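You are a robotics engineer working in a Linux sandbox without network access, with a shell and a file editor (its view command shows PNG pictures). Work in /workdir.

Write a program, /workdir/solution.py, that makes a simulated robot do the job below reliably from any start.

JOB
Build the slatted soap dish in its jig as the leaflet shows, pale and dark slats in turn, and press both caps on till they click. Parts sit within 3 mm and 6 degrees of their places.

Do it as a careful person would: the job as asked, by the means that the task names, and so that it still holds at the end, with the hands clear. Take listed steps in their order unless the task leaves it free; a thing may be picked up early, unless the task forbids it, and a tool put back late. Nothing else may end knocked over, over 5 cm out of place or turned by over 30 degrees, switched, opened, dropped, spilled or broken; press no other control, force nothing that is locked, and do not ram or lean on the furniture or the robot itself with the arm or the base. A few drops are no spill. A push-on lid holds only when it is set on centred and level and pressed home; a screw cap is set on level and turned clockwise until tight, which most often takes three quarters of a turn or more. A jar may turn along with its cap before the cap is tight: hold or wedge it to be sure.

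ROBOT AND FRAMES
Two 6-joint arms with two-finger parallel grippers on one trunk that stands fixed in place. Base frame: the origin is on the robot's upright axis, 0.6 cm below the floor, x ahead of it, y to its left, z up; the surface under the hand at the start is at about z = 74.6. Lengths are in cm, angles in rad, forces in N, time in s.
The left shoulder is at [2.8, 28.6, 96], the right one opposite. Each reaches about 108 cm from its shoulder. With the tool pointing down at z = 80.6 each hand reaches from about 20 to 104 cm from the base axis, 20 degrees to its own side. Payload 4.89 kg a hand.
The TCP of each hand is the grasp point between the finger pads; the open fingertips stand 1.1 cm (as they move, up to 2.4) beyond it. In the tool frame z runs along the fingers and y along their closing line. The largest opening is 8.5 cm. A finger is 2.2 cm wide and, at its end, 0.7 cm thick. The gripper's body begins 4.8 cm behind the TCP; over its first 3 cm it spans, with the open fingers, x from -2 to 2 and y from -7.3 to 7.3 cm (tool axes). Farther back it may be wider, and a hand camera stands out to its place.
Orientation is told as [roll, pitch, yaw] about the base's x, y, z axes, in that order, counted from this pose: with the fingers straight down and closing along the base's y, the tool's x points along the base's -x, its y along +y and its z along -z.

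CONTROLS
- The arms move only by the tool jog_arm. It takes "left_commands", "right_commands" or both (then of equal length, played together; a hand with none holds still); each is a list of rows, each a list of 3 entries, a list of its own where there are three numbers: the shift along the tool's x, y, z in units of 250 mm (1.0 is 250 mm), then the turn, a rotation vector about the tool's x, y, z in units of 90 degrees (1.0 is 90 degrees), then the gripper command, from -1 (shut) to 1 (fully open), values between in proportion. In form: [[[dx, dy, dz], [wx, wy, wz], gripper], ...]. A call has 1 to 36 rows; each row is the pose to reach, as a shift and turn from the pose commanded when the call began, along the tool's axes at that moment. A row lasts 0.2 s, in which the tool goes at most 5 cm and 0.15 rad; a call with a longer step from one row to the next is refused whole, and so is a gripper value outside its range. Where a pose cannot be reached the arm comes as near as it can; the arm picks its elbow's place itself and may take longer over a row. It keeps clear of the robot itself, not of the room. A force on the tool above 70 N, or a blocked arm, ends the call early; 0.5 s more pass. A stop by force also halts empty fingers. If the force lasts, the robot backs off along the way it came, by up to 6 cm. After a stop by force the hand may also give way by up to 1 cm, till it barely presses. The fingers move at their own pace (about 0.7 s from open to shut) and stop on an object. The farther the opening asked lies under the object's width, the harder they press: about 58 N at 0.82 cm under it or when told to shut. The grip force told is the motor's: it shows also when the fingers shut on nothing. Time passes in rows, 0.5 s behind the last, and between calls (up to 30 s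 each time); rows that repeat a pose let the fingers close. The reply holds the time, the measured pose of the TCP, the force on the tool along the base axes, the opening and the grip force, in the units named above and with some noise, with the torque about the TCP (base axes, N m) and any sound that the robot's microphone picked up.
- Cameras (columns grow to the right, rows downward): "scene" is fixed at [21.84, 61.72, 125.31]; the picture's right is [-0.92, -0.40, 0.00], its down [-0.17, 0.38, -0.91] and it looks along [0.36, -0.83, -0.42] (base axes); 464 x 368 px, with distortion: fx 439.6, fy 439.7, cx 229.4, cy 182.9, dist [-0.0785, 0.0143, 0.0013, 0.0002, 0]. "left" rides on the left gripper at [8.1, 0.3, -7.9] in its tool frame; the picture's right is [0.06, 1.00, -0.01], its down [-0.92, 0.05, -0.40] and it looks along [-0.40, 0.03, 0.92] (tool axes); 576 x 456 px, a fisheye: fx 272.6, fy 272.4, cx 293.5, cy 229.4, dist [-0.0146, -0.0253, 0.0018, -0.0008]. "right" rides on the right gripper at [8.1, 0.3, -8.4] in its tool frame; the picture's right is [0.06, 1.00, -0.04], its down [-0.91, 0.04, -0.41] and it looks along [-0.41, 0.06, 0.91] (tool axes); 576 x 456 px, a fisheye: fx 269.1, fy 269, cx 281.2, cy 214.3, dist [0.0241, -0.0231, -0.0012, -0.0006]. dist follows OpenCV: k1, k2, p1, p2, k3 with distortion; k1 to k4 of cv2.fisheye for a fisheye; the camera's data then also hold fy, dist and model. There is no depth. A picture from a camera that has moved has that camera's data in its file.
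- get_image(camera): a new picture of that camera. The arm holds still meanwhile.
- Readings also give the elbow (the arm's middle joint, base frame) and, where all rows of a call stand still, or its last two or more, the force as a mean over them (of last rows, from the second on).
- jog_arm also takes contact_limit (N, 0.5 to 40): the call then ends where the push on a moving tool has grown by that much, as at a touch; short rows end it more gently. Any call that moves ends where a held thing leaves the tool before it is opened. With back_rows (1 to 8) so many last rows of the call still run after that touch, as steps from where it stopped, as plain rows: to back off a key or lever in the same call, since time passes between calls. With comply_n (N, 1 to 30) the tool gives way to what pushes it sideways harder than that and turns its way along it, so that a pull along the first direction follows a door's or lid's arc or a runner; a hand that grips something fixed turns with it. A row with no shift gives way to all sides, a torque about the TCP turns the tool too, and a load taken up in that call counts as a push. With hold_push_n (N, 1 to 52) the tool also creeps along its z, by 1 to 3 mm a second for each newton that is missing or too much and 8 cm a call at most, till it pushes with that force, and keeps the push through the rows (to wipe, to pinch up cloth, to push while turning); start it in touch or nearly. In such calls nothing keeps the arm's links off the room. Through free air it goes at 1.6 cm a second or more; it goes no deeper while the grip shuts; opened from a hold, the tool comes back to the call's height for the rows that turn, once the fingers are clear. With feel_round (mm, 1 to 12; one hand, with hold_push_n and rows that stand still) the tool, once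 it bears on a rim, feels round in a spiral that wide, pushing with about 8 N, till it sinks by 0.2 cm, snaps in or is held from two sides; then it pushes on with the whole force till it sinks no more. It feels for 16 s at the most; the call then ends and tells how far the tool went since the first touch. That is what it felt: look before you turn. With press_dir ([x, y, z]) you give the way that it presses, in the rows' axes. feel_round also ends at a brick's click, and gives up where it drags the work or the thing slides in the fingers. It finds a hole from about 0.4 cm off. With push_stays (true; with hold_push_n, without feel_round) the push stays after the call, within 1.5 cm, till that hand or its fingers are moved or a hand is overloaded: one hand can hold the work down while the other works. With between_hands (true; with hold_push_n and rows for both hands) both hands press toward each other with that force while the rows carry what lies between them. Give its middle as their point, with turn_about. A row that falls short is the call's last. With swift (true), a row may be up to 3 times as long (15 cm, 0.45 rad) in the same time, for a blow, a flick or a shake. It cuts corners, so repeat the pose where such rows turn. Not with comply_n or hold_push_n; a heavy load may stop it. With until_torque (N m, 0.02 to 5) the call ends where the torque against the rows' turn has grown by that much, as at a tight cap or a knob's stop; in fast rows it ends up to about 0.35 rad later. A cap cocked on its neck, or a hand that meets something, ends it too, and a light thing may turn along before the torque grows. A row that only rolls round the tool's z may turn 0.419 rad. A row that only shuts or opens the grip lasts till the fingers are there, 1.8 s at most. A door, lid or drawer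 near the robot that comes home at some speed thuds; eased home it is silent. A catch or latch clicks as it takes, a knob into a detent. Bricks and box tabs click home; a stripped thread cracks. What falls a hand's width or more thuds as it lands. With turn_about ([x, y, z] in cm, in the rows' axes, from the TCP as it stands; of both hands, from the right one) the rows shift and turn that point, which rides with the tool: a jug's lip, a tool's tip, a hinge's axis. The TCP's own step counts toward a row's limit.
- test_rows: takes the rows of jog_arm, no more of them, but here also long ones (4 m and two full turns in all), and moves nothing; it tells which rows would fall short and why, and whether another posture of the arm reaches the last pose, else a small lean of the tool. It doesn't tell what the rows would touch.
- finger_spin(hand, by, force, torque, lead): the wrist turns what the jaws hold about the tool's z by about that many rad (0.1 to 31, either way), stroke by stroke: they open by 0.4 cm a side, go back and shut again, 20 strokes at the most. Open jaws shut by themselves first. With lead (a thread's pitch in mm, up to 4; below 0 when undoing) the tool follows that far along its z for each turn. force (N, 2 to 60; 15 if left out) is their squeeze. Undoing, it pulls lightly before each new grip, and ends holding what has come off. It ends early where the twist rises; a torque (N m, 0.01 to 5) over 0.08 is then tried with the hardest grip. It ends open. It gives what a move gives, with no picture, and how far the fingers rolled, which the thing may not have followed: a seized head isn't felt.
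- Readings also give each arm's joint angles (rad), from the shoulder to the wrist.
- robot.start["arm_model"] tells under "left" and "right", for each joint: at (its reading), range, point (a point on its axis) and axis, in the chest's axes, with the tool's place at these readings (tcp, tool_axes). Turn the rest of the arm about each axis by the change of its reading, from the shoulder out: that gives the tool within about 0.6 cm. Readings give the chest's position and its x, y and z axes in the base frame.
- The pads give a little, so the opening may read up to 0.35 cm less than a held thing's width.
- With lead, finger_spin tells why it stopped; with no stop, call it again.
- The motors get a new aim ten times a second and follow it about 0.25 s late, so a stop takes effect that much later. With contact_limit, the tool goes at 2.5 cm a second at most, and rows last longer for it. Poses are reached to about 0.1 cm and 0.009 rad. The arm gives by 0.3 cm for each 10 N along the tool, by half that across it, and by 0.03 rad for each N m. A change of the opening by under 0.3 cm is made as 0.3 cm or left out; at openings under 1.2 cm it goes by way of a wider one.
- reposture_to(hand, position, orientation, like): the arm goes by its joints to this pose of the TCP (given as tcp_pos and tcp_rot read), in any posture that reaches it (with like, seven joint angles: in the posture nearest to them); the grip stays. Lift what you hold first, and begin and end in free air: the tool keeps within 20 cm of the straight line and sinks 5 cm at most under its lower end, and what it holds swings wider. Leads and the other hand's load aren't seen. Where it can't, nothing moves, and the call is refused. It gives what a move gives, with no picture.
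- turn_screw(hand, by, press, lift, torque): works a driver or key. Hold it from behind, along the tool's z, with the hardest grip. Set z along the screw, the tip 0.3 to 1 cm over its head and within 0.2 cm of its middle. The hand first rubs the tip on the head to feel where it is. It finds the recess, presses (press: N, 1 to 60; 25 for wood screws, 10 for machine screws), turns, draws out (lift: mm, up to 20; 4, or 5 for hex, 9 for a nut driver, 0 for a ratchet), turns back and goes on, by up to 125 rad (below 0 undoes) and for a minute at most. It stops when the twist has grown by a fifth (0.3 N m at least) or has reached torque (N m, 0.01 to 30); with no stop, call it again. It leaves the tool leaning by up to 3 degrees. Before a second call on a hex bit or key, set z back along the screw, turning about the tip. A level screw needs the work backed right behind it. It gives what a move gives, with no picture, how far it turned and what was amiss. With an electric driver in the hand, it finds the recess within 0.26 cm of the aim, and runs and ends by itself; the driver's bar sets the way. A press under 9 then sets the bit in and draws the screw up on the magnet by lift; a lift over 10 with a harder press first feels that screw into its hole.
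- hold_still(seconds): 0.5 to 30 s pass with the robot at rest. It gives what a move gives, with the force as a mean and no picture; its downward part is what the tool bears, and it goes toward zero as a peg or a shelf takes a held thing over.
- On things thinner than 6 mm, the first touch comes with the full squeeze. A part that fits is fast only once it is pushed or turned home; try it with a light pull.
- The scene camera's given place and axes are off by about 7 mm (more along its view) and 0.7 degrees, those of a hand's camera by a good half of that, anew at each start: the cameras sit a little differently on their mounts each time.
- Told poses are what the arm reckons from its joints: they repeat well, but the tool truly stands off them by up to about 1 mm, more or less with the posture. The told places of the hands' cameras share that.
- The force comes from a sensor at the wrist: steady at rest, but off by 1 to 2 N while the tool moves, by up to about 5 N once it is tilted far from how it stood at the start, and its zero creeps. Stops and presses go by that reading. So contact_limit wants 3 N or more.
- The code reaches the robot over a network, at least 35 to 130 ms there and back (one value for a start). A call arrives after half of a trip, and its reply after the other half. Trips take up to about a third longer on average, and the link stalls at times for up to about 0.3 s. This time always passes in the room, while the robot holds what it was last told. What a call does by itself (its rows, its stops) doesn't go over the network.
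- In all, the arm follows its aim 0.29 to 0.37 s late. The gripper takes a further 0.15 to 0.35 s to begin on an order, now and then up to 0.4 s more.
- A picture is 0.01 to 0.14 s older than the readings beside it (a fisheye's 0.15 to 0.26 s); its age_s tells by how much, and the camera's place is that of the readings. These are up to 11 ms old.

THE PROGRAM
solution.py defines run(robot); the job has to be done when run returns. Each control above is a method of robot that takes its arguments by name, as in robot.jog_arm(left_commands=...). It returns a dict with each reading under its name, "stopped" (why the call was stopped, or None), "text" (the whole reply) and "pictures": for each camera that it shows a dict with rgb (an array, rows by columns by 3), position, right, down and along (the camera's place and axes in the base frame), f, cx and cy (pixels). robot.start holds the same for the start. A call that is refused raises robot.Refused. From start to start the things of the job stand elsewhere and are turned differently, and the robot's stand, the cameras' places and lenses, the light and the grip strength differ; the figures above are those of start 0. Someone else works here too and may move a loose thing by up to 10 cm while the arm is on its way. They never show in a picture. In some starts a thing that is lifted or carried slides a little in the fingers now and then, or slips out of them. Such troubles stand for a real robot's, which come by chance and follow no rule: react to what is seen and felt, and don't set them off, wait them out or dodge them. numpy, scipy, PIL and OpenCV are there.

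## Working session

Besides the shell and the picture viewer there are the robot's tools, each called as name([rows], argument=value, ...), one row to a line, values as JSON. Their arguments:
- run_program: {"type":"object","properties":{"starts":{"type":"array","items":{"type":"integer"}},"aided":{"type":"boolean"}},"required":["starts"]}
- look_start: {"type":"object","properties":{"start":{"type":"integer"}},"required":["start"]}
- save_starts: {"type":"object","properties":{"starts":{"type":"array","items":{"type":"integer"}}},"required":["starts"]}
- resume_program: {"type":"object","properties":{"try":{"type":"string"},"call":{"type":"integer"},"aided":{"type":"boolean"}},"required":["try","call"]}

Start 0 reads:
clock: 0.0
left_tcp_pos: [53.39, 17.12, 110.43]
left_tcp_rot: [0.002, 0.0, 0.0]
left_wrist_force: [0.0, 0.0, 0.0]
left_torque: [0.0, 0.0, 0.0]
left_opening: 8.52
left_grip_force: 0.0
left_joint angles: [0.23, 0.066, 0.0, 1.6, 1.667, 1.571, 0.232]
left_elbow: [8.61, 40.72, 138.4]
right_tcp_pos: [61.2, -29.75, 105.69]
right_tcp_rot: [0.0, 0.0, 0.0]
right_wrist_force: [0.0, 0.0, 0.0]
right_torque: [0.0, 0.0, 0.0]
right_opening: 8.52
right_grip_force: 0.1
right_joint angles: [-0.021, 0.155, 0.0, 1.623, 1.778, 1.571, -0.023]
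right_elbow: [12.6, -41.4, 137.99]
chest position: [0.0, -0.0, 96.01]
chest axes: [[1.0, 0.0003, 0.0], [-0.0003, 1.0, 0.0], [0.0, 0.0, 1.0]]
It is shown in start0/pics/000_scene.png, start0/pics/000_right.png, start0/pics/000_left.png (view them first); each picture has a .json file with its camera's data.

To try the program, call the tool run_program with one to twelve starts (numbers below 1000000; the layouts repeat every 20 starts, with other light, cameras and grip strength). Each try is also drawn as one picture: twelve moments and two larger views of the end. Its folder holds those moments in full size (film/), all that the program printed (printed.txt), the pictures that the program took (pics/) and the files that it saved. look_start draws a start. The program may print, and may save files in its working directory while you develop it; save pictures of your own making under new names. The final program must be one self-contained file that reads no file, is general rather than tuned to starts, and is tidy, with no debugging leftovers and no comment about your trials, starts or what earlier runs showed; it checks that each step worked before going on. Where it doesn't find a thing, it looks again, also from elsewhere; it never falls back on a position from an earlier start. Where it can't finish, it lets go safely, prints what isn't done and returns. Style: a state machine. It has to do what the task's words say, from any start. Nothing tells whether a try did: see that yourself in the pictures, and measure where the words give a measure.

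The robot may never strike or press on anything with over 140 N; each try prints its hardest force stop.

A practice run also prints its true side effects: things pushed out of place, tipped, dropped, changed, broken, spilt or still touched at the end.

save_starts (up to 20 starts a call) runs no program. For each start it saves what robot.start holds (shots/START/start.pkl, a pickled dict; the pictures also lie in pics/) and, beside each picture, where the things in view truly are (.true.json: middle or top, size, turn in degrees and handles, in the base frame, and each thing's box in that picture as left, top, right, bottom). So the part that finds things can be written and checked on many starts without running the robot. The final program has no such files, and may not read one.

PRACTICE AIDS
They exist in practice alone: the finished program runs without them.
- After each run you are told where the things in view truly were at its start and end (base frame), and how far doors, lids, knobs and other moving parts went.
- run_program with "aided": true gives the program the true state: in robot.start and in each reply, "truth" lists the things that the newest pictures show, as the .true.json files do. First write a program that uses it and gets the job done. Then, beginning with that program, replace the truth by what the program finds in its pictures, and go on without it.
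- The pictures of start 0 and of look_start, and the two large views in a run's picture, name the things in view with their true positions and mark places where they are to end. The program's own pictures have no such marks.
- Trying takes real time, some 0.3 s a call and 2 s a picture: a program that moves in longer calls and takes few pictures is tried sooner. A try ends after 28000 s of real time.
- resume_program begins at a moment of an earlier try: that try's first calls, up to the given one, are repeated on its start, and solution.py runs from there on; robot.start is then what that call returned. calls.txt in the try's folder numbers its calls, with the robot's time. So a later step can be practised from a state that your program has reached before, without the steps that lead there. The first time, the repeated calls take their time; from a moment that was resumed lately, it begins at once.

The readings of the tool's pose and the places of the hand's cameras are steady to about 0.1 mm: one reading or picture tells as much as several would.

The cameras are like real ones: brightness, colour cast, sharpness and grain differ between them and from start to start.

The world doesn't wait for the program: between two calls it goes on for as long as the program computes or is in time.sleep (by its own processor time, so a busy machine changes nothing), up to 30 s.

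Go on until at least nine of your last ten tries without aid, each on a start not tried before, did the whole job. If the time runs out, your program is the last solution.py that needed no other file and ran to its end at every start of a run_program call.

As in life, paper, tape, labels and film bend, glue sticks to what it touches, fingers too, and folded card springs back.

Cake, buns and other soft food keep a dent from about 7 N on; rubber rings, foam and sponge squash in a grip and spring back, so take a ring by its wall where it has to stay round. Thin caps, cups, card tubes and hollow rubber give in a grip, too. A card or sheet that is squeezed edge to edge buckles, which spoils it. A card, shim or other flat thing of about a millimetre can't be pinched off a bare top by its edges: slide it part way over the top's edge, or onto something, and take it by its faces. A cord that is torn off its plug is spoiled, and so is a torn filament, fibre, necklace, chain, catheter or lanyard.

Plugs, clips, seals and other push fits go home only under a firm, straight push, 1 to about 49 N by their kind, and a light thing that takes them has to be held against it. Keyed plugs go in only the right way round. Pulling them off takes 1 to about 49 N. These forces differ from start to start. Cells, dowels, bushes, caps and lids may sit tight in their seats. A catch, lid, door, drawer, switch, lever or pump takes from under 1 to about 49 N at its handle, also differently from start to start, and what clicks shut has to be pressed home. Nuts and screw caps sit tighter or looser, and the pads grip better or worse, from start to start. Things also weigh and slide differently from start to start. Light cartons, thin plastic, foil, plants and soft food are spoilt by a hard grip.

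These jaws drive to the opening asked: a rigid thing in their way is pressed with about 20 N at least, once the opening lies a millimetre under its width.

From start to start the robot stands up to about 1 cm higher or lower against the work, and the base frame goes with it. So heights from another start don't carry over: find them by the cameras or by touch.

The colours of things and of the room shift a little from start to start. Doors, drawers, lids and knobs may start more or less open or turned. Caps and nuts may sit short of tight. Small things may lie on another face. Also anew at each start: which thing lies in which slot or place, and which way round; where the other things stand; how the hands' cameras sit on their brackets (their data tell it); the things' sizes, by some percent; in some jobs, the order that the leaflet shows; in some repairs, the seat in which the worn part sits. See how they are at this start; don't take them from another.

```bash
cd /workdir; ls -laR . | head -50; cat start0/pics/*.json; nproc; python -V
```

```text
.:
total 16
drwxr-xr-x  4 agent agent 4096 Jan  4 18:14 .
drwxr-xr-x 22 root  root  4096 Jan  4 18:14 ..
drwxr-xr-x  2 agent agent 4096 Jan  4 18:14 pics
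drwxr-xr-x  3 agent agent 4096 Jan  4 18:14 start0

./pics:
total 8
drwxr-xr-x 2 agent agent 4096 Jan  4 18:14 .
drwxr-xr-x 4 agent agent 4096 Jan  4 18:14 ..

./start0:
total 12
drwxr-xr-x 3 agent agent 4096 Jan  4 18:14 .
drwxr-xr-x 4 agent agent 4096 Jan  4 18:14 ..
drwxr-xr-x 2 agent agent 4096 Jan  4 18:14 pics

./start0/pics:
total 1092
drwxr-xr-x 2 agent agent   4096 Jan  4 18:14 .
drwxr-xr-x 3 agent agent   4096 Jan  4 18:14 ..
-rw-r--r-- 1 agent agent    272 Jan  1  1970 000_left.json
-rw-r--r-- 1 agent agent 385377 Jan  1  1970 000_left.png
-rw-r--r-- 1 agent agent    275 Jan  1  1970 000_right.json
-rw-r--r-- 1 agent agent 416922 Jan  1  1970 000_right.png
-rw-r--r-- 1 agent agent    274 Jan  1  1970 000_scene.json
-rw-r--r-- 1 agent agent 290193 Jan  1  1970 000_scene.png
{"position": [45.1, 17.37, 118.32], "right": [-0.058, 0.9982, 0.0121], "down": [0.9154, 0.0484, 0.3995], "along": [0.3983, 0.0343, -0.9167], "f": 272.6, "cx": 293.5, "cy": 229.4, "fy": 272.4, "dist": [-0.0146, -0.0253, 0.0018, -0.0008], "model": "fisheye", "age_s": 0.211}{"position": [52.85, -29.51, 113.96], "right": [-0.0587, 0.9976, 0.0375], "down": [0.9098, 0.0379, 0.4133], "along": [0.4109, 0.0584, -0.9098], "f": 269.1, "cx": 281.2, "cy": 214.3, "fy": 269.0, "dist": [0.0241, -0.0231, -0.0012, -0.0006], "model": "fisheye", "age_s": 0.222}{"position": [21.84, 61.72, 125.31], "right": [-0.9186, -0.3951, 0.0], "down": [-0.1653, 0.3844, -0.9082], "along": [0.3589, -0.8343, -0.4184], "f": 439.6, "cx": 229.4, "cy": 182.9, "fy": 439.7, "dist": [-0.0785, 0.0143, 0.0013, 0.0002, 0], "model": "radial", "age_s": 0.07}2
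Python 3.13.15
```

View /workdir/start0/pics/000_scene.png

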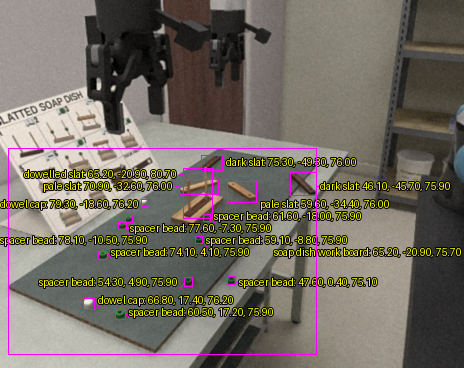

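View /workdir/start0/pics/000_right.png

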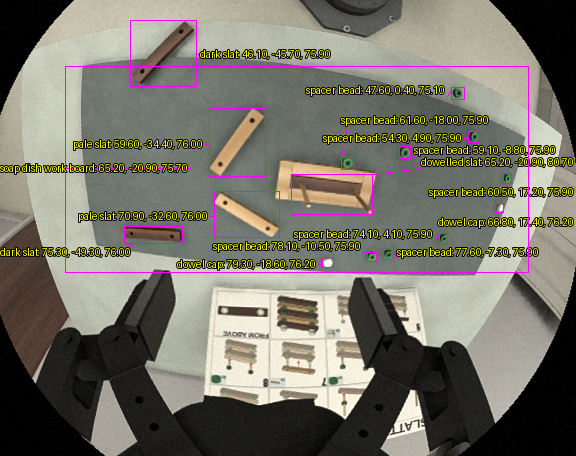

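View /workdir/start0/pics/000_left.png

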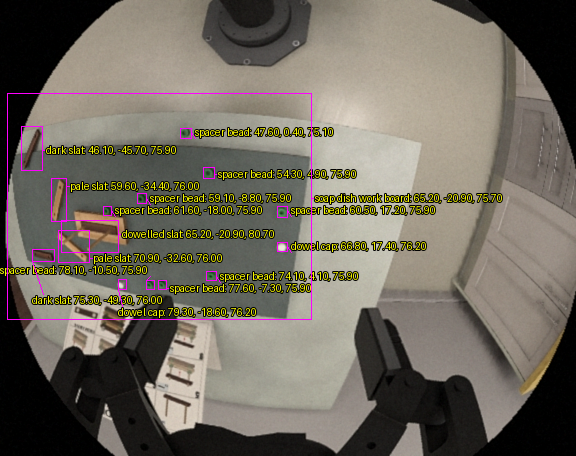

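save_starts(starts=[0,1,2,3,4,5,6,7,8,9,10,11,12,13,14,15,16,17,18,19])

```text
shots/0: start.pkl, pics/000_scene.true.json, pics/000_right.true.json, pics/000_left.true.json
shots/1: start.pkl, pics/000_scene.true.json, pics/000_right.true.json, pics/000_left.true.json
shots/2: start.pkl, pics/000_scene.true.json, pics/000_right.true.json, pics/000_left.true.json
shots/3: start.pkl, pics/000_scene.true.json, pics/000_right.true.json, pics/000_left.true.json
shots/4: start.pkl, pics/000_scene.true.json, pics/000_right.true.json, pics/000_left.true.json
shots/5: start.pkl, pics/000_scene.true.json, pics/000_right.true.json, pics/000_left.true.json
shots/6: start.pkl, pics/000_scene.true.json, pics/000_right.true.json, pics/000_left.true.json
shots/7: start.pkl, pics/000_scene.true.json, pics/000_right.true.json, pics/000_left.true.json
shots/8: start.pkl, pics/000_scene.true.json, pics/000_right.true.json, pics/000_left.true.json
shots/9: start.pkl, pics/000_scene.true.json, pics/000_right.true.json, pics/000_left.true.json
shots/10: start.pkl, pics/000_scene.true.json, pics/000_right.true.json, pics/000_left.true.json
shots/11: start.pkl, pics/000_scene.true.json, pics/000_right.true.json, pics/000_left.true.json
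shots/12: start.pkl, pics/000_scene.true.json, pics/000_right.true.json, pics/000_left.true.json
shots/13: start.pkl, pics/000_scene.true.json, pics/000_right.true.json, pics/000_left.true.json
shots/14: start.pkl, pics/000_scene.true.json, pics/000_right.true.json, pics/000_left.true.json
shots/15: start.pkl, pics/000_scene.true.json, pics/000_right.true.json, pics/000_left.true.json
shots/16: start.pkl, pics/000_scene.true.json, pics/000_right.true.json, pics/000_left.true.json
shots/17: start.pkl, pics/000_scene.true.json, pics/000_right.true.json, pics/000_left.true.json
shots/18: start.pkl, pics/000_scene.true.json, pics/000_right.true.json, pics/000_left.true.json
shots/19: start.pkl, pics/000_scene.true.json, pics/000_right.true.json, pics/000_left.true.json
```

```bash
cd /workdir; ls shots/0 shots/0/pics; cat shots/0/pics/000_right.true.json; echo; python -c "
import pickle
d=pickle.load(open('shots/0/start.pkl','rb'))
for k,v in d.items():
    if k=='pictures':
        for c,p in v.items(): print(c,{a:(b if a!='rgb' else b.shape) for a,b in p.items()})
    else: print(k,v)
"
```

```text
shots/0:
pics
start.pkl

shots/0/pics:
000_left.json
000_left.png
000_left.true.json
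000_right.json
000_right.png
000_right.true.json
000_scene.json
000_scene.png
000_scene.true.json
{"time_s": 0.0, "things": [{"name": "spacer bead", "centre": [47.6, 0.4, 75.1], "size": [1.6, 1.6, 0.9], "yaw": -53.0, "tilt": 0, "foot_top_z": [74.6, 75.5], "box": [451, 87, 464, 99]}, {"name": "spacer bead", "centre": [60.5, 17.2, 75.9], "size": [1.6, 1.6, 0.9], "yaw": -104.0, "tilt": 0, "foot_top_z": [75.5, 76.4], "box": [503, 173, 511, 183]}, {"name": "pale slat", "centre": [59.6, -34.4, 76.0], "size": [10.8, 2.0, 1.0], "yaw": -34.0, "tilt": 0, "foot_top_z": [75.5, 76.5], "box": [209, 108, 265, 176]}, {"name": "spacer bead", "centre": [61.6, -18.0, 75.9], "size": [1.6, 1.6, 0.9], "yaw": -75.0, "tilt": 0, "foot_top_z": [75.5, 76.4], "box": [341, 157, 353, 169]}, {"name": "spacer bead", "centre": [77.6, -7.3, 75.9], "size": [1.6, 1.6, 0.9], "yaw": -110.0, "tilt": 0, "foot_top_z": [75.5, 76.4], "box": [383, 249, 393, 259]}, {"name": "dark slat", "centre": [46.1, -45.7, 75.9], "size": [10.8, 2.0, 1.0], "yaw": 136.0, "tilt": 9, "foot_top_z": [74.6, 77.1], "box": [130, 20, 196, 86]}, {"name": "spacer bead", "centre": [59.1, -8.8, 75.9], "size": [1.6, 1.6, 0.9], "yaw": 85.0, "tilt": 0, "foot_top_z": [75.5, 76.4], "box": [399, 146, 410, 158]}, {"name": "spacer bead", "centre": [78.1, -10.5, 75.9], "size": [1.6, 1.6, 0.9], "yaw": -15.0, "tilt": 0, "foot_top_z": [75.5, 76.4], "box": [367, 252, 376, 261]}, {"name": "pale slat", "centre": [70.9, -32.6, 76.0], "size": [10.8, 2.0, 1.0], "yaw": 58.0, "tilt": 0, "foot_top_z": [75.5, 76.5], "box": [214, 191, 279, 237]}, {"name": "spacer bead", "centre": [74.1, 4.1, 75.9], "size": [1.6, 1.6, 0.9], "yaw": -46.0, "tilt": 0, "foot_top_z": [75.5, 76.4], "box": [439, 233, 447, 243]}, {"name": "spacer bead", "centre": [54.3, 4.9, 75.9], "size":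 [1.6, 1.6, 0.9], "yaw": -153.0, "tilt": 0, "foot_top_z": [75.5, 76.4], "box": [468, 131, 479, 142]}, {"name": "dark slat", "centre": [75.3, -49.3, 76.0], "size": [10.8, 2.0, 1.0], "yaw": 90.0, "tilt": 0, "foot_top_z": [75.5, 76.5], "box": [124, 226, 182, 243]}, {"name": "dowel cap", "centre": [66.8, 17.4, 76.2], "size": [1.6, 1.6, 1.3], "yaw": -88.0, "tilt": 0, "foot_top_z": [75.5, 76.8], "box": [495, 203, 503, 212]}, {"name": "dowel cap", "centre": [79.3, -18.6, 76.2], "size": [1.6, 1.6, 1.3], "yaw": -25.0, "tilt": 0, "foot_top_z": [75.5, 76.8], "box": [322, 257, 333, 267]}, {"name": "dowelled slat", "centre": [65.2, -20.9, 80.7], "size": [10.8, 2.0, 9.3], "yaw": -94.0, "tilt": 0, "foot_top_z": [76.1, 85.4], "box": [291, 174, 372, 214]}, {"name": "soap dish work board", "centre": [65.2, -20.9, 75.7], "size": [82.2, 33.3, 2.2], "yaw": -94.0, "tilt": 0, "foot_top_z": [74.6, 76.8], "box": [65, 66, 528, 272]}]}
stopped None
text clock: 0.0
left_tcp_pos: [53.39, 17.12, 110.43]
left_tcp_rot: [0.002, 0.0, 0.0]
left_wrist_force: [0.0, 0.0, 0.0]
left_torque: [0.0, 0.0, 0.0]
left_opening: 8.52
left_grip_force: 0.0
left_joint angles: [0.23, 0.066, 0.0, 1.6, 1.667, 1.571, 0.232]
left_elbow: [8.61, 40.72, 138.4]
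right_tcp_pos: [61.2, -29.75, 105.69]
right_tcp_rot: [0.0, 0.0, 0.0]
right_wrist_force: [0.0, 0.0, 0.0]
right_torque: [0.0, 0.0, 0.0]
right_opening: 8.52
right_grip_force: 0.1
right_joint angles: [-0.021, 0.155, 0.0, 1.623, 1.778, 1.571, -0.023]
right_elbow: [12.6, -41.4, 137.99]
chest position: [0.0, -0.0, 96.01]
chest axes: [[1.0, 0.0003, 0.0], [-0.0003, 1.0, 0.0], [0.0, 0.0, 1.0]]
clock 0.0
left_tcp_pos [53.39, 17.12, 110.43]
left_tcp_rot [0.002, 0.0, 0.0]
left_wrist_force [0.0, 0.0, 0.0]
left_torque [0.0, 0.0, 0.0]
left_opening 8.52
left_grip_force 0.0
left_joint angles [0.23, 0.066, 0.0, 1.6, 1.667, 1.571, 0.232]
left_elbow [8.61, 40.72, 138.4]
right_tcp_pos [61.2, -29.75, 105.69]
right_tcp_rot [0.0, 0.0, 0.0]
right_wrist_force [0.0, 0.0, 0.0]
right_torque [0.0, 0.0, 0.0]
right_opening 8.52
right_grip_force 0.1
right_joint angles [-0.021, 0.155, 0.0, 1.623, 1.778, 1.571, -0.023]
right_elbow [12.6, -41.4, 137.99]
chest position [0.0, -0.0, 96.01]
chest axes [[1.0, 0.0003, 0.0], [-0.0003, 1.0, 0.0], [0.0, 0.0, 1.0]]
scene {'position': array([ 21.84,  61.72, 125.31]), 'right': array([-0.9186, -0.3951,  0.    ]), 'down': array([-0.1653,  0.3844, -0.9082]), 'along': array([ 0.3589, -0.8343, -0.4184]), 'f': 439.6, 'cx': 229.4, 'cy': 182.9, 'fy': 439.7, 'dist': array([-0.0785,  0.0143,  0.0013,  0.0002,  0.    ]), 'model': 'radial', 'age_s': 0.07, 'rgb': (368, 464, 3)}
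right {'position': array([ 52.85, -29.51, 113.96]), 'right': array([-0.0587,  0.9976,  0.0375]), 'down': array([0.9098, 0.0379, 0.4133]), 'along': array([ 0.4109,  0.0584, -0.9098]), 'f': 269.1, 'cx': 281.2, 'cy': 214.3, 'fy': 269.0, 'dist': array([ 0.0241, -0.0231, -0.0012, -0.0006]), 'model': 'fisheye', 'age_s': 0.222, 'rgb': (456, 576, 3)}
left {'position': array([ 45.1 ,  17.37, 118.32]), 'right': array([-0.058 ,  0.9982,  0.0121]), 'down': array([0.9154, 0.0484, 0.3995]), 'along': array([ 0.3983,  0.0343, -0.9167]), 'f': 272.6, 'cx': 293.5, 'cy': 229.4, 'fy': 272.4, 'dist': array([-0.0146, -0.0253,  0.0018, -0.0008]), 'model': 'fisheye', 'age_s': 0.211, 'rgb': (456, 576, 3)}
arm_model {'left': {'at': [0.23126, 0.06685, 0.0, 1.60029, 1.66661, 1.57167, 0.23143], 'range': [[-2.96706, 2.96706], [-1.65806, 1.95477], [0.0, 0.0], [0.03491, 2.86234], [-1.15192, 4.76475], [-2.96706, 2.96706], [-3.05433, 3.05433]], 'point': [[6.0, 42.0, 0.0], [2.84, 28.57, 0.0], [2.84, 28.57, 0.0], [8.6, 40.67, 42.41], [46.58, 31.73, 38.64], [43.67, 19.36, 38.64], [53.4, 17.08, 28.63]], 'axis': [[0.0, 0.0, -1.0], [0.2292, 0.9734, 0.0], [0.0, 0.0, 0.0], [0.2292, 0.9734, 0.0], [-0.2292, -0.9734, 0.0], [0.9734, -0.2292, -0.0005], [0.0003, -0.0009, 1.0]], 'slides': [False, False, False, False, False, False, False], 'tcp': [53.4, 17.1, 14.43], 'tool_axes': [[-1.0, -0.0001, 0.0003], [-0.0001, 1.0, 0.0009], [-0.0003, 0.0009, -1.0]]}, 'right': {'at': [-0.02147, 0.15516, 0.0, 1.62333, 1.77832, 1.5708, -0.02199], 'range': [[-2.96706, 2.96706], [-1.65806, 1.95477], [0.0, 0.0], [0.03491, 2.86234], [-1.15192, 4.76475], [-2.96706, 2.96706], [-3.05433, 3.05433]], 'point': [[6.0, -42.0, 0.0], [6.3, -28.2, 0.0], [6.3, -28.2, 0.0], [12.58, -41.44, 41.99], [50.93, -42.27, 33.9], [51.2, -29.57, 33.9], [61.2, -29.78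, 23.9]], 'axis': [[0.0, 0.0, 1.0], [0.0215, 0.9998, 0.0], [0.0, 0.0, 0.0], [0.0215, 0.9998, 0.0], [-0.0215, -0.9998, 0.0], [-0.9998, 0.0215, 0.0003], [-0.0003, 0.0, -1.0]], 'slides': [False, False, False, False, False, False, False], 'tcp': [61.2, -29.78, 9.69], 'tool_axes': [[-1.0, -0.0005, 0.0003], [-0.0005, 1.0, 0.0], [-0.0003, 0.0, -1.0]]}}
```

```bash
cd /workdir; cat > summ.py <<'E'
import json,pickle
for s in range(20):
    th={}
    for c in ['scene','left','right']:
        for t in json.load(open(f'shots/{s}/pics/000_{c}.true.json'))['things']:
            th[(t['name'],tuple(t['centre']))]=t
    d=pickle.load(open(f'shots/{s}/start.pkl','rb'))
    print('== start',s,d['left_tcp_pos'],d['right_tcp_pos'],d['pictures']['scene']['position'])
    for k in sorted(th):
        t=th[k]; print('  ',t['name'],t['centre'],t['size'],t['yaw'],t['tilt'],t['foot_top_z'],{a:b for a,b in t.items() if a not in('name','centre','size','yaw','tilt','foot_top_z','box')} or '')
E
python summ.py > summ.txt; head -120 summ.txt
```

```text
== start 0 [53.39, 17.12, 110.43] [61.2, -29.75, 105.69] [ 21.84  61.72 125.31]
   dark slat [46.1, -45.7, 75.9] [10.8, 2.0, 1.0] 136.0 9 [74.6, 77.1] 
   dark slat [75.3, -49.3, 76.0] [10.8, 2.0, 1.0] 90.0 0 [75.5, 76.5] 
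   dowel cap [66.8, 17.4, 76.2] [1.6, 1.6, 1.3] -88.0 0 [75.5, 76.8] 
   dowel cap [79.3, -18.6, 76.2] [1.6, 1.6, 1.3] -25.0 0 [75.5, 76.8] 
   dowelled slat [65.2, -20.9, 80.7] [10.8, 2.0, 9.3] -94.0 0 [76.1, 85.4] 
   pale slat [59.6, -34.4, 76.0] [10.8, 2.0, 1.0] -34.0 0 [75.5, 76.5] 
   pale slat [70.9, -32.6, 76.0] [10.8, 2.0, 1.0] 58.0 0 [75.5, 76.5] 
   soap dish work board [65.2, -20.9, 75.7] [82.2, 33.3, 2.2] -94.0 0 [74.6, 76.8] 
   spacer bead [47.6, 0.4, 75.1] [1.6, 1.6, 0.9] -53.0 0 [74.6, 75.5] 
   spacer bead [54.3, 4.9, 75.9] [1.6, 1.6, 0.9] -153.0 0 [75.5, 76.4] 
   spacer bead [59.1, -8.8, 75.9] [1.6, 1.6, 0.9] 85.0 0 [75.5, 76.4] 
   spacer bead [60.5, 17.2, 75.9] [1.6, 1.6, 0.9] -104.0 0 [75.5, 76.4] 
   spacer bead [61.6, -18.0, 75.9] [1.6, 1.6, 0.9] -75.0 0 [75.5, 76.4] 
   spacer bead [74.1, 4.1, 75.9] [1.6, 1.6, 0.9] -46.0 0 [75.5, 76.4] 
   spacer bead [77.6, -7.3, 75.9] [1.6, 1.6, 0.9] -110.0 0 [75.5, 76.4] 
   spacer bead [78.1, -10.5, 75.9] [1.6, 1.6, 0.9] -15.0 0 [75.5, 76.4] 
== start 1 [54.6, 12.8, 105.86] [57.0, -25.85, 104.05] [ 46.86 -95.5  110.96]
   dark slat [68.0, -47.4, 74.4] [10.2, 1.9, 0.9] 89.0 0 [74.0, 74.9] 
   dark slat [85.4, -10.3, 74.4] [10.2, 1.9, 0.9] -54.0 0 [74.0, 74.9] 
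   dowel cap [83.4, 1.8, 74.6] [1.5, 1.5, 1.3] 31.0 0 [74.0, 75.2] 
   dowel cap [89.6, -21.4, 74.6] [1.5, 1.5, 1.3] -155.0 0 [74.0, 75.2] 
   dowelled slat [80.2, -16.7, 78.9] [10.2, 1.9, 8.8] -90.0 0 [74.5, 83.4] 
   pale slat [67.5, -19.7, 74.4] [10.2, 1.9, 0.9] 118.0 0 [74.0, 74.9] 
   pale slat [90.2, -44.3, 74.4] [10.2, 1.9, 0.9] -158.0 0 [74.0, 74.9] 
   soap dish work board [80.2, -16.7, 74.2] [78.2, 31.6, 2.0] -90.0 0 [73.1, 75.2] 
   spacer bead [67.3, 9.1, 74.4] [1.5, 1.5, 0.8] 90.0 0 [74.0, 74.8] 
   spacer bead [71.0, -0.7, 74.4] [1.5, 1.5, 0.8] -86.0 0 [74.0, 74.8] 
   spacer bead [73.8, -8.8, 74.4] [1.5, 1.5, 0.8] -23.0 0 [74.0, 74.8] 
   spacer bead [79.6, 19.2, 74.4] [1.5, 1.5, 0.8] 8.0 0 [74.0, 74.8] 
   spacer bead [81.5, 3.9, 74.4] [1.5, 1.5, 0.8] -146.0 0 [74.0, 74.8] 
   spacer bead [82.5, 17.2, 74.4] [1.5, 1.5, 0.8] 13.0 0 [74.0, 74.8] 
   spacer bead [84.6, -14.5, 74.4] [1.5, 1.5, 0.8] -109.0 0 [74.0, 74.8] 
   spacer bead [94.6, -5.0, 74.4] [1.5, 1.5, 0.8] -76.0 0 [74.0, 74.8] 
== start 2 [62.91, 18.33, 101.95] [53.2, -42.05, 100.72] [ 20.02 -90.85 112.92]
   dark slat [88.2, -44.6, 74.7] [11.0, 2.0, 1.0] -3.0 0 [74.2, 75.2] 
   dark slat [89.4, -52.2, 74.7] [11.0, 2.0, 1.0] -46.0 0 [74.2, 75.2] 
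   dowel cap [88.3, -25.4, 74.8] [1.6, 1.6, 1.3] 76.0 0 [74.2, 75.5] 
   dowel cap [98.1, -34.4, 74.8] [1.6, 1.6, 1.3] -131.0 0 [74.2, 75.5] 
   dowelled slat [82.2, -29.1, 79.5] [11.0, 2.0, 9.4] -94.0 0 [74.8, 84.2] 
   pale slat [66.5, -47.1, 74.7] [11.0, 2.0, 1.0] -101.0 0 [74.2, 75.2] 
   pale slat [75.7, -59.7, 74.7] [11.0, 2.0, 1.0] -110.0 0 [74.2, 75.2] 
   soap dish work board [82.2, -29.1, 74.4] [83.7, 33.9, 2.2] -94.0 0 [73.3, 75.5] 
   spacer bead [63.6, -23.8, 73.7] [1.6, 1.6, 0.9] 107.0 0 [73.3, 74.2] 
   spacer bead [70.9, -32.0, 74.6] [1.6, 1.6, 0.9] -126.0 0 [74.2, 75.1] 
   spacer bead [74.2, -2.9, 74.6] [1.6, 1.6, 0.9] 48.0 0 [74.2, 75.1] 
   spacer bead [74.4, 5.0, 74.6] [1.6, 1.6, 0.9] 141.0 0 [74.2, 75.1] 
   spacer bead [76.5, -13.1, 74.6] [1.6, 1.6, 0.9] -8.0 0 [74.2, 75.1] 
   spacer bead [89.1, 4.3, 74.6] [1.6, 1.6, 0.9] 13.0 0 [74.2, 75.1] 
   spacer bead [91.2, -37.7, 74.6] [1.6, 1.6, 0.9] 172.0 0 [74.2, 75.1] 
   spacer bead [92.3, -28.1, 74.6] [1.6, 1.6, 0.9] 132.0 0 [74.2, 75.1] 
== start 3 [60.06, 28.75, 105.33] [60.52, -19.35, 100.89] [ 43.11 -82.96 116.89]
   dark slat [57.2, -12.3, 74.4] [10.7, 1.9, 1.0] -173.0 0 [74.0, 74.9] 
   dark slat [82.0, -23.9, 74.4] [10.7, 1.9, 1.0] -27.0 0 [74.0, 74.9] 
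   dowel cap [59.7, 32.9, 74.6] [1.6, 1.6, 1.3] -21.0 0 [74.0, 75.3] 
   dowel cap [65.9, -2.7, 74.6] [1.6, 1.6, 1.3] 8.0 0 [74.0, 75.3] 
   dowelled slat [73.0, -5.3, 79.2] [10.7, 1.9, 9.2] -88.0 0 [74.5, 83.8] 
   pale slat [72.8, -29.1, 74.4] [10.7, 1.9, 1.0] 47.0 0 [74.0, 74.9] 
   pale slat [82.5, -14.5, 74.4] [10.7, 1.9, 1.0] 16.0 0 [74.0, 74.9] 
   soap dish work board [73.0, -5.3, 74.2] [81.7, 33.1, 2.1] -88.0 0 [73.1, 75.2] 
   spacer bead [57.3, -8.7, 74.4] [1.6, 1.6, 0.9] -92.0 0 [74.0, 74.8] 
   spacer bead [61.9, -1.1, 74.4] [1.6, 1.6, 0.9] 178.0 0 [74.0, 74.8] 
   spacer bead [62.3, 3.4, 74.4] [1.6, 1.6, 0.9] -85.0 0 [74.0, 74.8] 
   spacer bead [65.8, 31.8, 74.4] [1.6, 1.6, 0.9] -150.0 0 [74.0, 74.8] 
   spacer bead [76.4, 33.2, 74.4] [1.6, 1.6, 0.9] -168.0 0 [74.0, 74.8] 
   spacer bead [80.9, 13.4, 74.4] [1.6, 1.6, 0.9] 24.0 0 [74.0, 74.8] 
   spacer bead [81.1, -2.9, 74.4] [1.6, 1.6, 0.9] 114.0 0 [74.0, 74.8] 
   spacer bead [85.5, -3.0, 74.4] [1.6, 1.6, 0.9] -168.0 0 [74.0, 74.8] 
== start 4 [55.69, 6.61, 108.81] [43.35, -44.04, 108.68] [ 34.57  52.94 116.83]
   dark slat [84.5, -29.1, 74.5] [10.5, 1.9, 1.0] -30.0 0 [74.0, 75.0] 
   dark slat [86.2, -42.5, 74.5] [10.5, 1.9, 1.0] 72.0 0 [74.0, 75.0] 
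   dowel cap [64.7, -34.5, 74.7] [1.5, 1.5, 1.3] -85.0 0 [74.0, 75.3] 
   dowel cap [65.0, -7.5, 74.7] [1.5, 1.5, 1.3] 13.0 0 [74.0, 75.3] 
   pale slat [61.4, -45.0, 74.5] [10.5, 1.9, 1.0] 115.0 0 [74.0, 75.0] 
   pale slat [83.7, -59.8, 74.5] [10.5, 1.9, 1.0] -96.0 0 [74.0, 75.0] 
   spacer bead [61.1, -32.1, 74.5] [1.5, 1.5, 0.9] -90.0 0 [74.0, 74.9] 
   spacer bead [61.4, -0.5, 74.5] [1.5, 1.5, 0.9] -72.0 0 [74.0, 74.9] 
   spacer bead [64.7, -27.3, 74.5] [1.5, 1.5, 0.9] -61.0 0 [74.0, 74.9] 
   spacer bead [66.7, 10.1, 74.5] [1.5, 1.5, 0.9] -32.0 0 [74.0, 74.9] 
   spacer bead [71.5, -25.4, 74.5] [1.5, 1.5, 0.9] 153.0 0 [74.0, 74.9] 
   spacer bead [76.2, -40.6, 74.5] [1.5, 1.5, 0.9] -21.0 0 [74.0, 74.9] 
   spacer bead [84.5, -22.6, 74.5] [1.5, 1.5, 0.9] -57.0 0 [74.0, 74.9] 
   spacer bead [87.6, -12.0, 74.5] [1.5, 1.5, 0.9] -34.0 0 [74.0, 74.9] 
== start 5 [54.02, 28.25, 103.47] [50.68, -23.9, 107.92] [ 74.64  77.81 107.34]
   dark slat [69.5, -22.4, 75.0] [10.9, 2.0, 1.0] 134.0 0 [74.6, 75.5] 
   dark slat [77.1, -41.2, 75.0] [10.9, 2.0, 1.0] -137.0 0 [74.6, 75.5] 
   dowel cap [76.6, 10.5, 75.2] [1.6, 1.6, 1.3] 163.0 0 [74.6, 75.9] 
   dowel cap [94.2, -16.8, 75.2] [1.6, 1.6, 1.3] -138.0 0 [74.6, 75.9] 
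   dowelled slat [82.3, -28.7, 79.8] [10.9, 2.0, 9.4] -96.0 0 [75.1, 84.6] 
   pale slat [69.3, -37.3, 75.0] [10.9, 2.0, 1.0] 117.0 0 [74.6, 75.5] 
   pale slat [87.9, -56.8, 75.0] [10.9, 2.0, 1.0] 33.0 0 [74.6, 75.5] 
   spacer bead [70.2, 1.0, 75.0] [1.6, 1.6, 0.9] -31.0 0 [74.6, 75.4] 
   spacer bead [72.3, 8.1, 75.0] [1.6, 1.6, 0.9] -82.0 0 [74.6, 75.4] 
   spacer bead [83.3, 10.7, 75.0] [1.6, 1.6, 0.9] -47.0 0 [74.6, 75.4] 
   spacer bead [83.8, 5.7, 75.0] [1.6, 1.6, 0.9] 86.0 0 [74.6, 75.4] 
   spacer bead [86.9, -29.9, 75.0] [1.6, 1.6, 0.9] 166.0 0 [74.6, 75.4] 
   spacer bead [87.8, -15.9, 75.0] [1.6, 1.6, 0.9] 61.0 0 [74.6, 75.4] 
   spacer bead [91.8, -0.3, 75.0] [1.6, 1.6, 0.9] -162.0 0 [74.6, 75.4] 
   spacer bead [93.0, -30.5, 75.0] [1.6, 1.6, 0.9] 97.0 0 [74.6, 75.4] 
== start 6 [55.34, 8.91, 103.24] [52.35, -32.07, 104.52] [ 17.36 -84.84 111.45]
   dark slat [68.3, -52.1, 75.1] [10.9, 2.0, 1.0] 146.0 0 [74.6, 75.6] 
   dark slat [94.4, -50.1, 75.1] [10.9, 2.0, 1.0] -122.0 0 [74.6, 75.6] 
   dowel cap [73.7, -16.8, 75.3] [1.6, 1.6, 1.3] -37.0 0 [74.6, 76.0] 
   dowel cap [88.7, -10.7, 75.3] [1.6, 1.6, 1.3] -7.0 0 [74.6, 76.0] 
   dowelled slat [82.3, -21.5, 79.9] [10.9, 2.0, 9.4] -94.0 0 [75.2, 84.6] 
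   pale slat [64.7, -34.8, 75.1] [10.9, 2.0, 1.0] -95.0 0 [74.6, 75.6] 
   pale slat [86.6, -39.3, 75.1] [10.9, 2.0, 1.0] 139.0 0 [74.6, 75.6] 
   soap dish work board [82.3, -21.5, 74.8] [83.5, 33.8, 2.2] -94.0 0 [73.7, 75.9] 
   spacer bead [73.9, -28.5, 75.1] [1.6, 1.6, 0.9] -177.0 0 [74.6, 75.5] 
   spacer bead [75.9, -22.6, 75.1] [1.6, 1.6, 0.9] 89.0 0 [74.6, 75.5] 
   spacer bead [86.3, 9.1, 75.1] [1.6, 1.6, 0.9] -128.0 0 [74.6, 75.5] 
   spacer bead [86.5, -30.8, 75.1] [1.6, 1.6, 0.9] 172.0 0 [74.6, 75.5] 
   spacer bead [86.5, -25.2, 75.1] [1.6, 1.6, 0.9] -140.0 0 [74.6, 75.5] 
   spacer bead [87.7, -19.6, 75.1] [1.6, 1.6, 0.9] -51.0 0 [74.6, 75.5] 
   spacer bead [88.6, -14.2, 75.1] [1.6, 1.6, 0.9] -4.0 0 [74.6, 75.5] 
   spacer bead [94.1, -9.4, 75.1] [1.6, 1.6, 0.9] 0.0 0 [74.6, 75.5] 
== start 7 [55.55, 7.53, 110.53] [55.97, -57.93, 109.03] [  7.9  -76.3  126.14]
   dark slat [75.4, -44.4, 75.5] [10.7, 1.9, 1.0] 165.0 0 [75.0, 76.0] 
   dark slat [84.9, -32.4, 75.5] [10.7, 1.9, 1.0] -113.0 0 [75.0, 76.0] 
   dowel cap [60.4, -3.0, 75.7] [1.6, 1.6, 1.3] 58.0 0 [75.0, 76.3] 
```

```bash
cd /workdir; mkdir -p v; python -c "
from PIL import Image
for c in ['scene','right','left']:
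  for k in range(2):
    ims=[Image.open(f'shots/{s}/pics/000_{c}.png') for s in range(k*10,k*10+9)]
    w,h=ims[0].size
    m=Image.new('RGB',(w*3,h*3))
    for i,im in enumerate(ims): m.paste(im,(i%3*w,i//3*h))
    m.save(f'v/m_{c}{k}.png')
"
```

```text
(no output)
```

View /workdir/v/m_scene0.png

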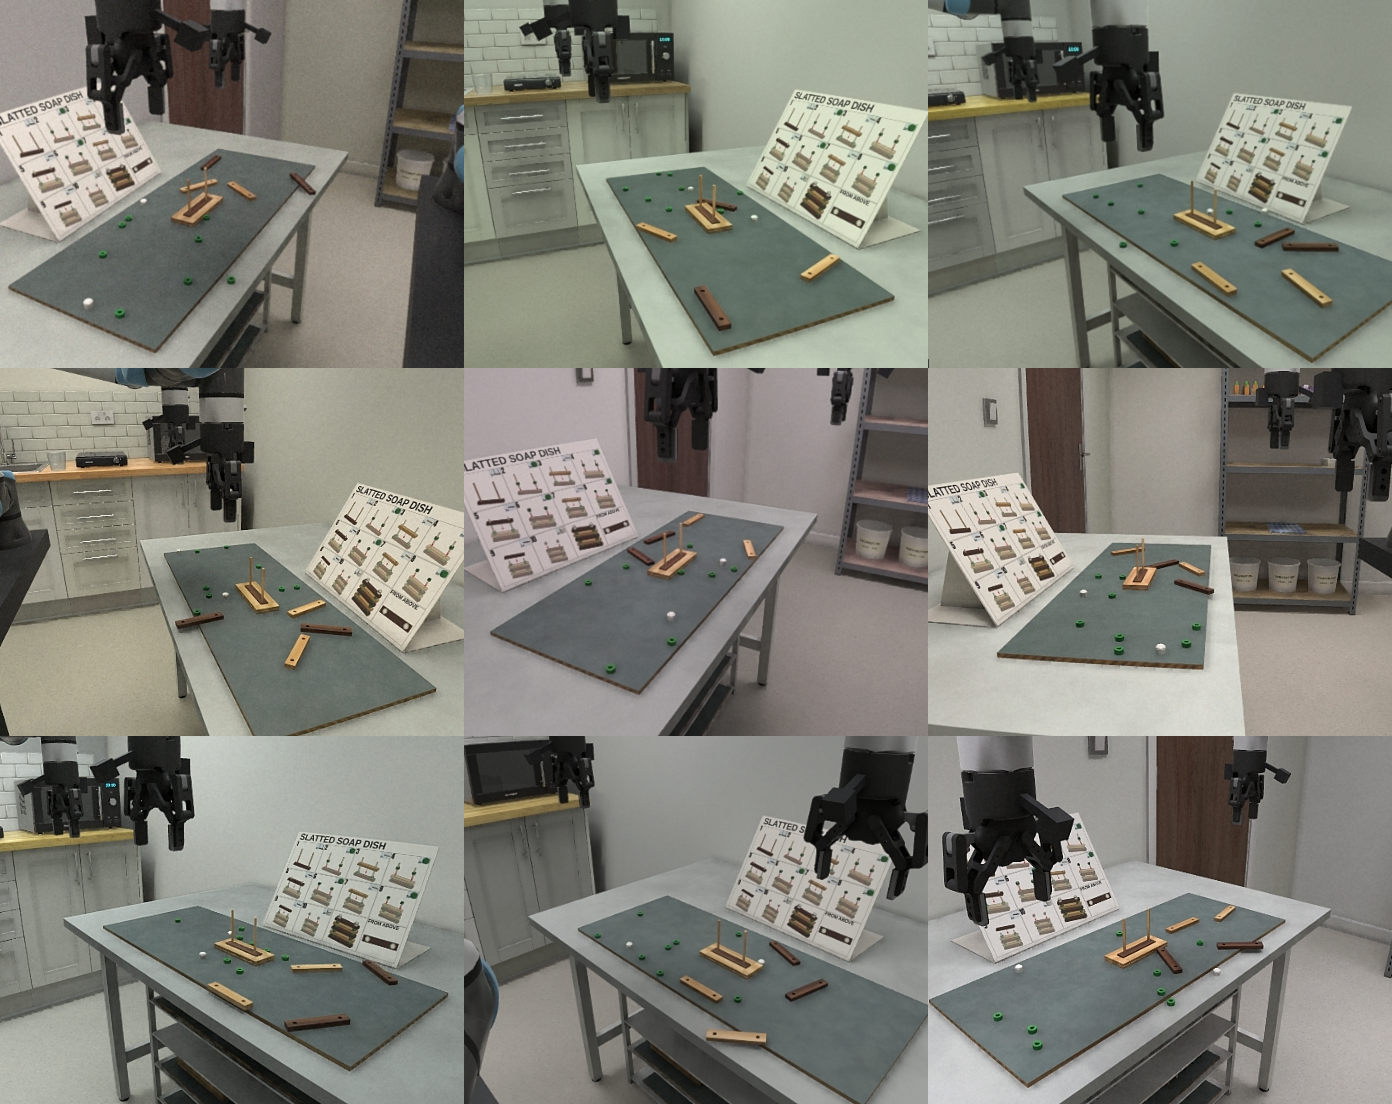

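View /workdir/v/m_right0.png

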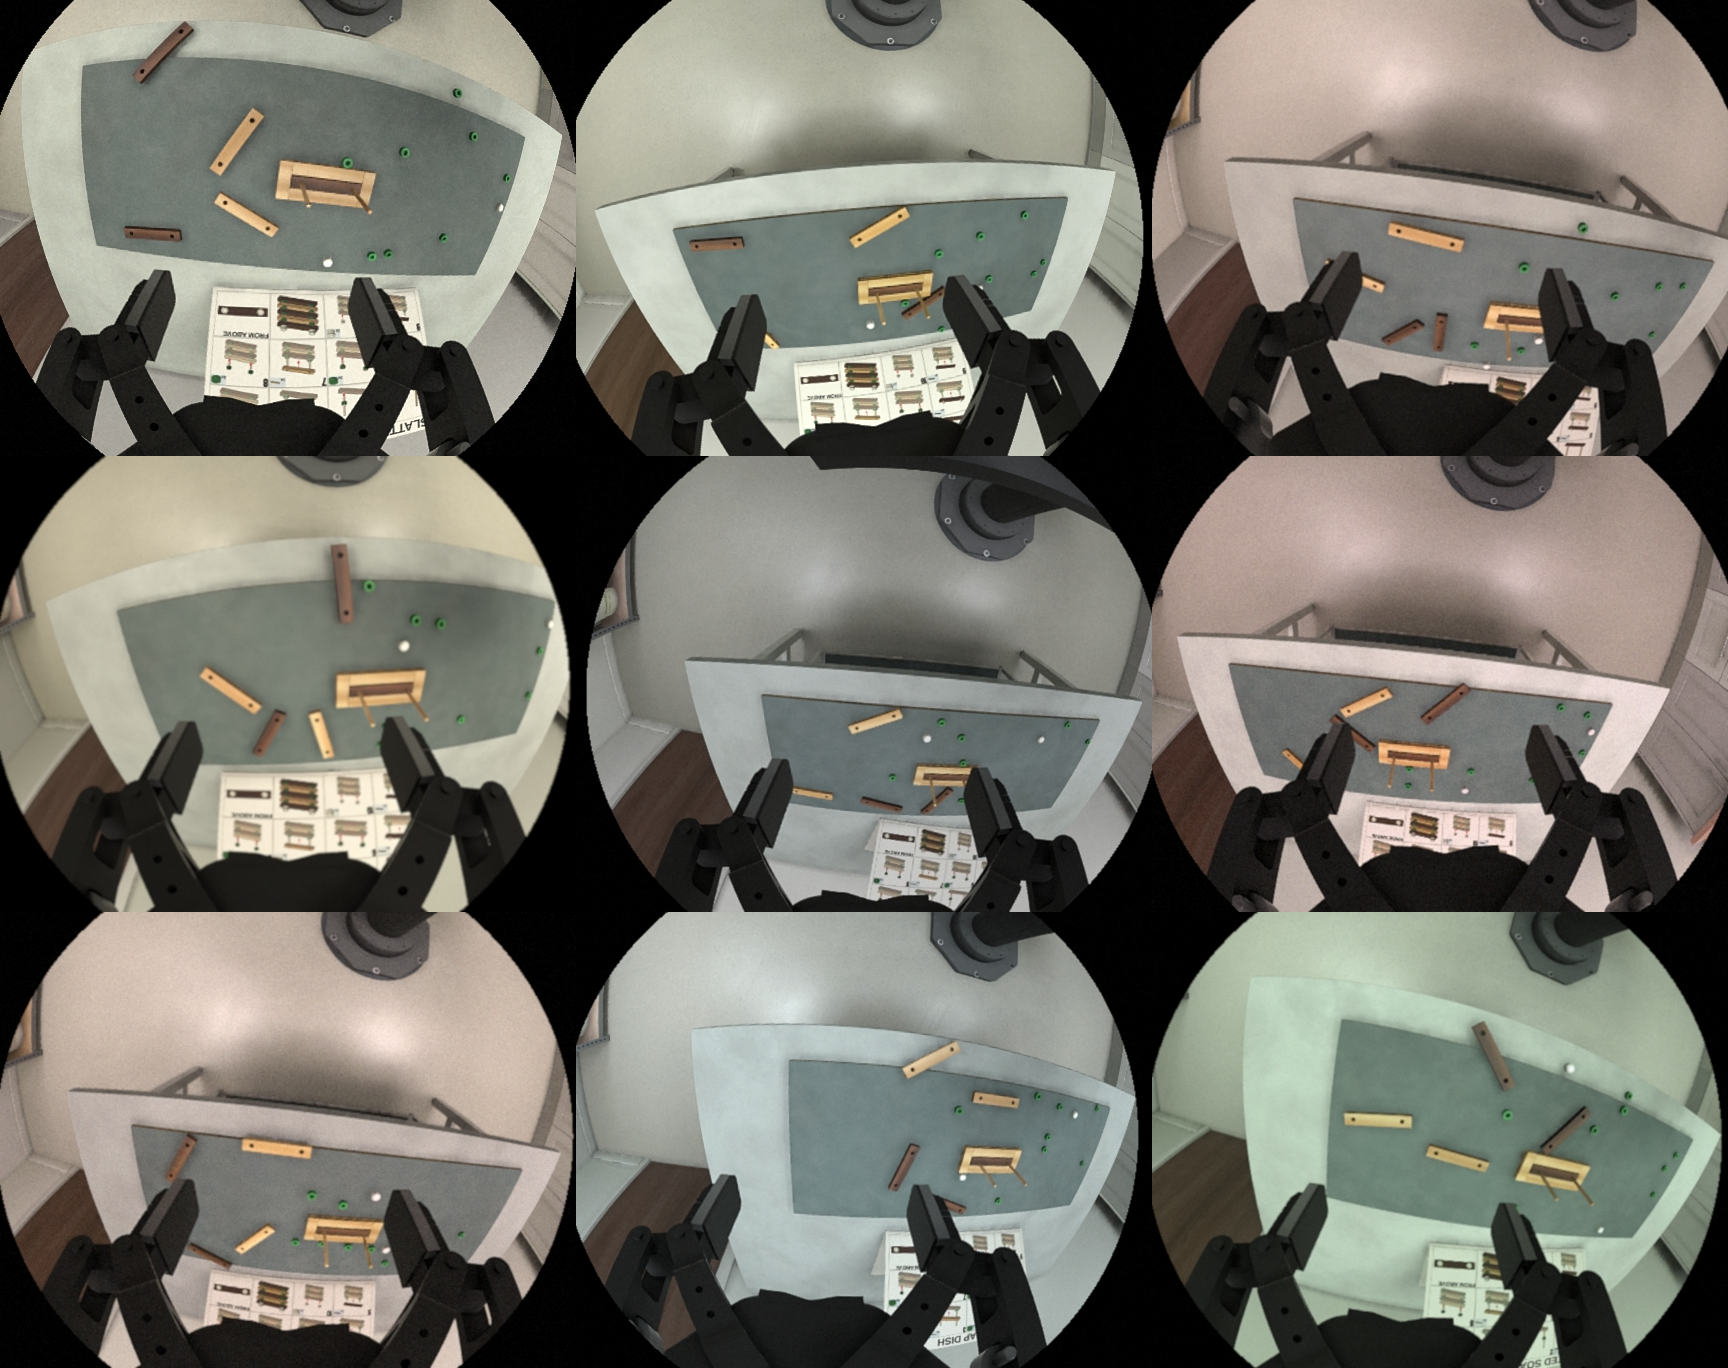

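```bash
cd /workdir; cat > lay.py <<'E'
import json,pickle,numpy as np,cv2
tiles=[]
for s in range(20):
    th={}
    for c in ['scene','left','right']:
        for t in json.load(open(f'shots/{s}/pics/000_{c}.true.json'))['things']:
            th[(t['name'],tuple(t['centre']))]=t
    im=np.full((260,480,3),255,np.uint8)
    def P(x,y): return (int((45-y)*4),int((105-x)*4))
    col={'dark slat':(30,50,90),'pale slat':(80,170,230),'spacer bead':(0,150,0),'dowel cap':(255,0,0),'dowelled slat':(0,0,255),'soap dish work board':(150,150,150)}
    cnt={}
    for t in th.values():
        cnt[t['name']]=cnt.get(t['name'],0)+1
        a=np.radians(t['yaw']);u=np.array([np.cos(a),np.sin(a)]);v=np.array([-u[1],u[0]]);c=np.array(t['centre'][:2])
        sz=t['size']
        if t['name']=='dowelled slat': sz=[sz[0]*1.38,sz[1]*3]
        pts=[P(*(c+i*u*sz[0]/2+j*v*sz[1]/2)) for i,j in((1,1),(1,-1),(-1,-1),(-1,1))]
        cv2.polylines(im,[np.array(pts)],True,col.get(t['name'],(0,0,0)),2 if t['tilt'] else 1)
        if t['tilt']: print(s,t)
    cv2.putText(im,str(s),(5,20),0,0.6,(0,0,0))
    cv2.line(im,P(105,0),P(40,0),(220,220,220))
    cv2.rectangle(im,(0,0),(479,259),(0,0,0))
    tiles.append(im)
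    j=[t for t in th.values() if t['name']=='dowelled slat']
    print(s,cnt.values(), j and (j[0]['centre'],j[0]['size'],j[0]['yaw']))
cv2.imwrite('v/lay.png',np.vstack([np.hstack(tiles[i*4:i*4+4]) for i in range(5)]))
E
python lay.py
```

```text
0 {'name': 'dark slat', 'centre': [46.1, -45.7, 75.9], 'size': [10.8, 2.0, 1.0], 'yaw': 136.0, 'tilt': 9, 'foot_top_z': [74.6, 77.1], 'box': [130, 20, 196, 86]}
0 dict_values([8, 2, 2, 2, 1, 1]) ([65.2, -20.9, 80.7], [10.8, 2.0, 9.3], -94.0)
1 dict_values([8, 2, 2, 2, 1, 1]) ([80.2, -16.7, 78.9], [10.2, 1.9, 8.8], -90.0)
2 dict_values([8, 2, 2, 2, 1, 1]) ([82.2, -29.1, 79.5], [11.0, 2.0, 9.4], -94.0)
3 dict_values([8, 2, 2, 2, 1, 1]) ([73.0, -5.3, 79.2], [10.7, 1.9, 9.2], -88.0)
4 dict_values([8, 2, 2, 2]) []
5 dict_values([8, 2, 2, 2, 1]) ([82.3, -28.7, 79.8], [10.9, 2.0, 9.4], -96.0)
6 dict_values([8, 2, 2, 2, 1, 1]) ([82.3, -21.5, 79.9], [10.9, 2.0, 9.4], -94.0)
7 {'name': 'pale slat', 'centre': [54.0, -42.5, 75.2], 'size': [10.7, 1.9, 1.0], 'yaw': -58.0, 'tilt': 9, 'foot_top_z': [74.1, 76.3], 'box': [324, 125, 388, 170]}
7 dict_values([8, 2, 2, 2]) []
8 dict_values([8, 2, 2, 2, 1, 1]) ([75.3, -25.5, 81.1], [10.8, 2.0, 9.3], -97.0)
9 dict_values([8, 2, 2, 2, 1, 1]) ([75.1, -13.6, 79.3], [10.9, 2.0, 9.4], -86.0)
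10 dict_values([8, 2, 2, 2, 1, 1]) ([77.6, -26.7, 79.5], [10.5, 1.9, 9.1], -96.0)
11 dict_values([8, 2, 2, 2, 1, 1]) ([66.9, -5.4, 79.3], [10.2, 1.9, 8.8], -84.0)
12 dict_values([8, 2, 2, 2, 1, 1]) ([83.3, -14.7, 80.6], [10.7, 1.9, 9.2], -83.0)
13 dict_values([8, 2, 2, 2, 1, 1]) ([65.3, -25.0, 80.8], [10.7, 1.9, 9.2], -92.0)
14 dict_values([8, 2, 2, 2, 1, 1]) ([66.9, -24.1, 78.9], [10.3, 1.9, 8.8], -89.0)
15 dict_values([8, 2, 2, 1, 1, 1]) ([73.9, -11.1, 79.5], [10.3, 1.9, 8.9], -87.0)
16 {'name': 'spacer bead', 'centre': [64.7, -28.5, 74.6], 'size': [1.5, 1.5, 0.8], 'yaw': -97.0, 'tilt': 180, 'foot_top_z': [74.1, 75.0], 'box': [253, 199, 262, 210]}
16 {'name': 'dark slat', 'centre': [66.1, -42.1, 75.1], 'size': [10.3, 1.9, 0.9], 'yaw': 106.0, 'tilt': 13, 'foot_top_z': [74.1, 76.1], 'box': [159, 200, 212, 227]}
16 dict_values([8, 2, 2, 2, 1]) ([83.3, -14.3, 80.0], [10.3, 1.9, 8.8], -89.0)
17 dict_values([8, 2, 2, 2, 1, 1]) ([67.9, -3.4, 79.8], [10.7, 1.9, 9.2], -86.0)
18 dict_values([8, 2, 2, 2, 1, 1]) ([76.9, -5.3, 80.1], [10.6, 1.9, 9.2], -83.0)
19 dict_values([8, 2, 2, 2, 1, 1]) ([74.9, -9.8, 79.0], [10.6, 1.9, 9.1], -87.0)
```

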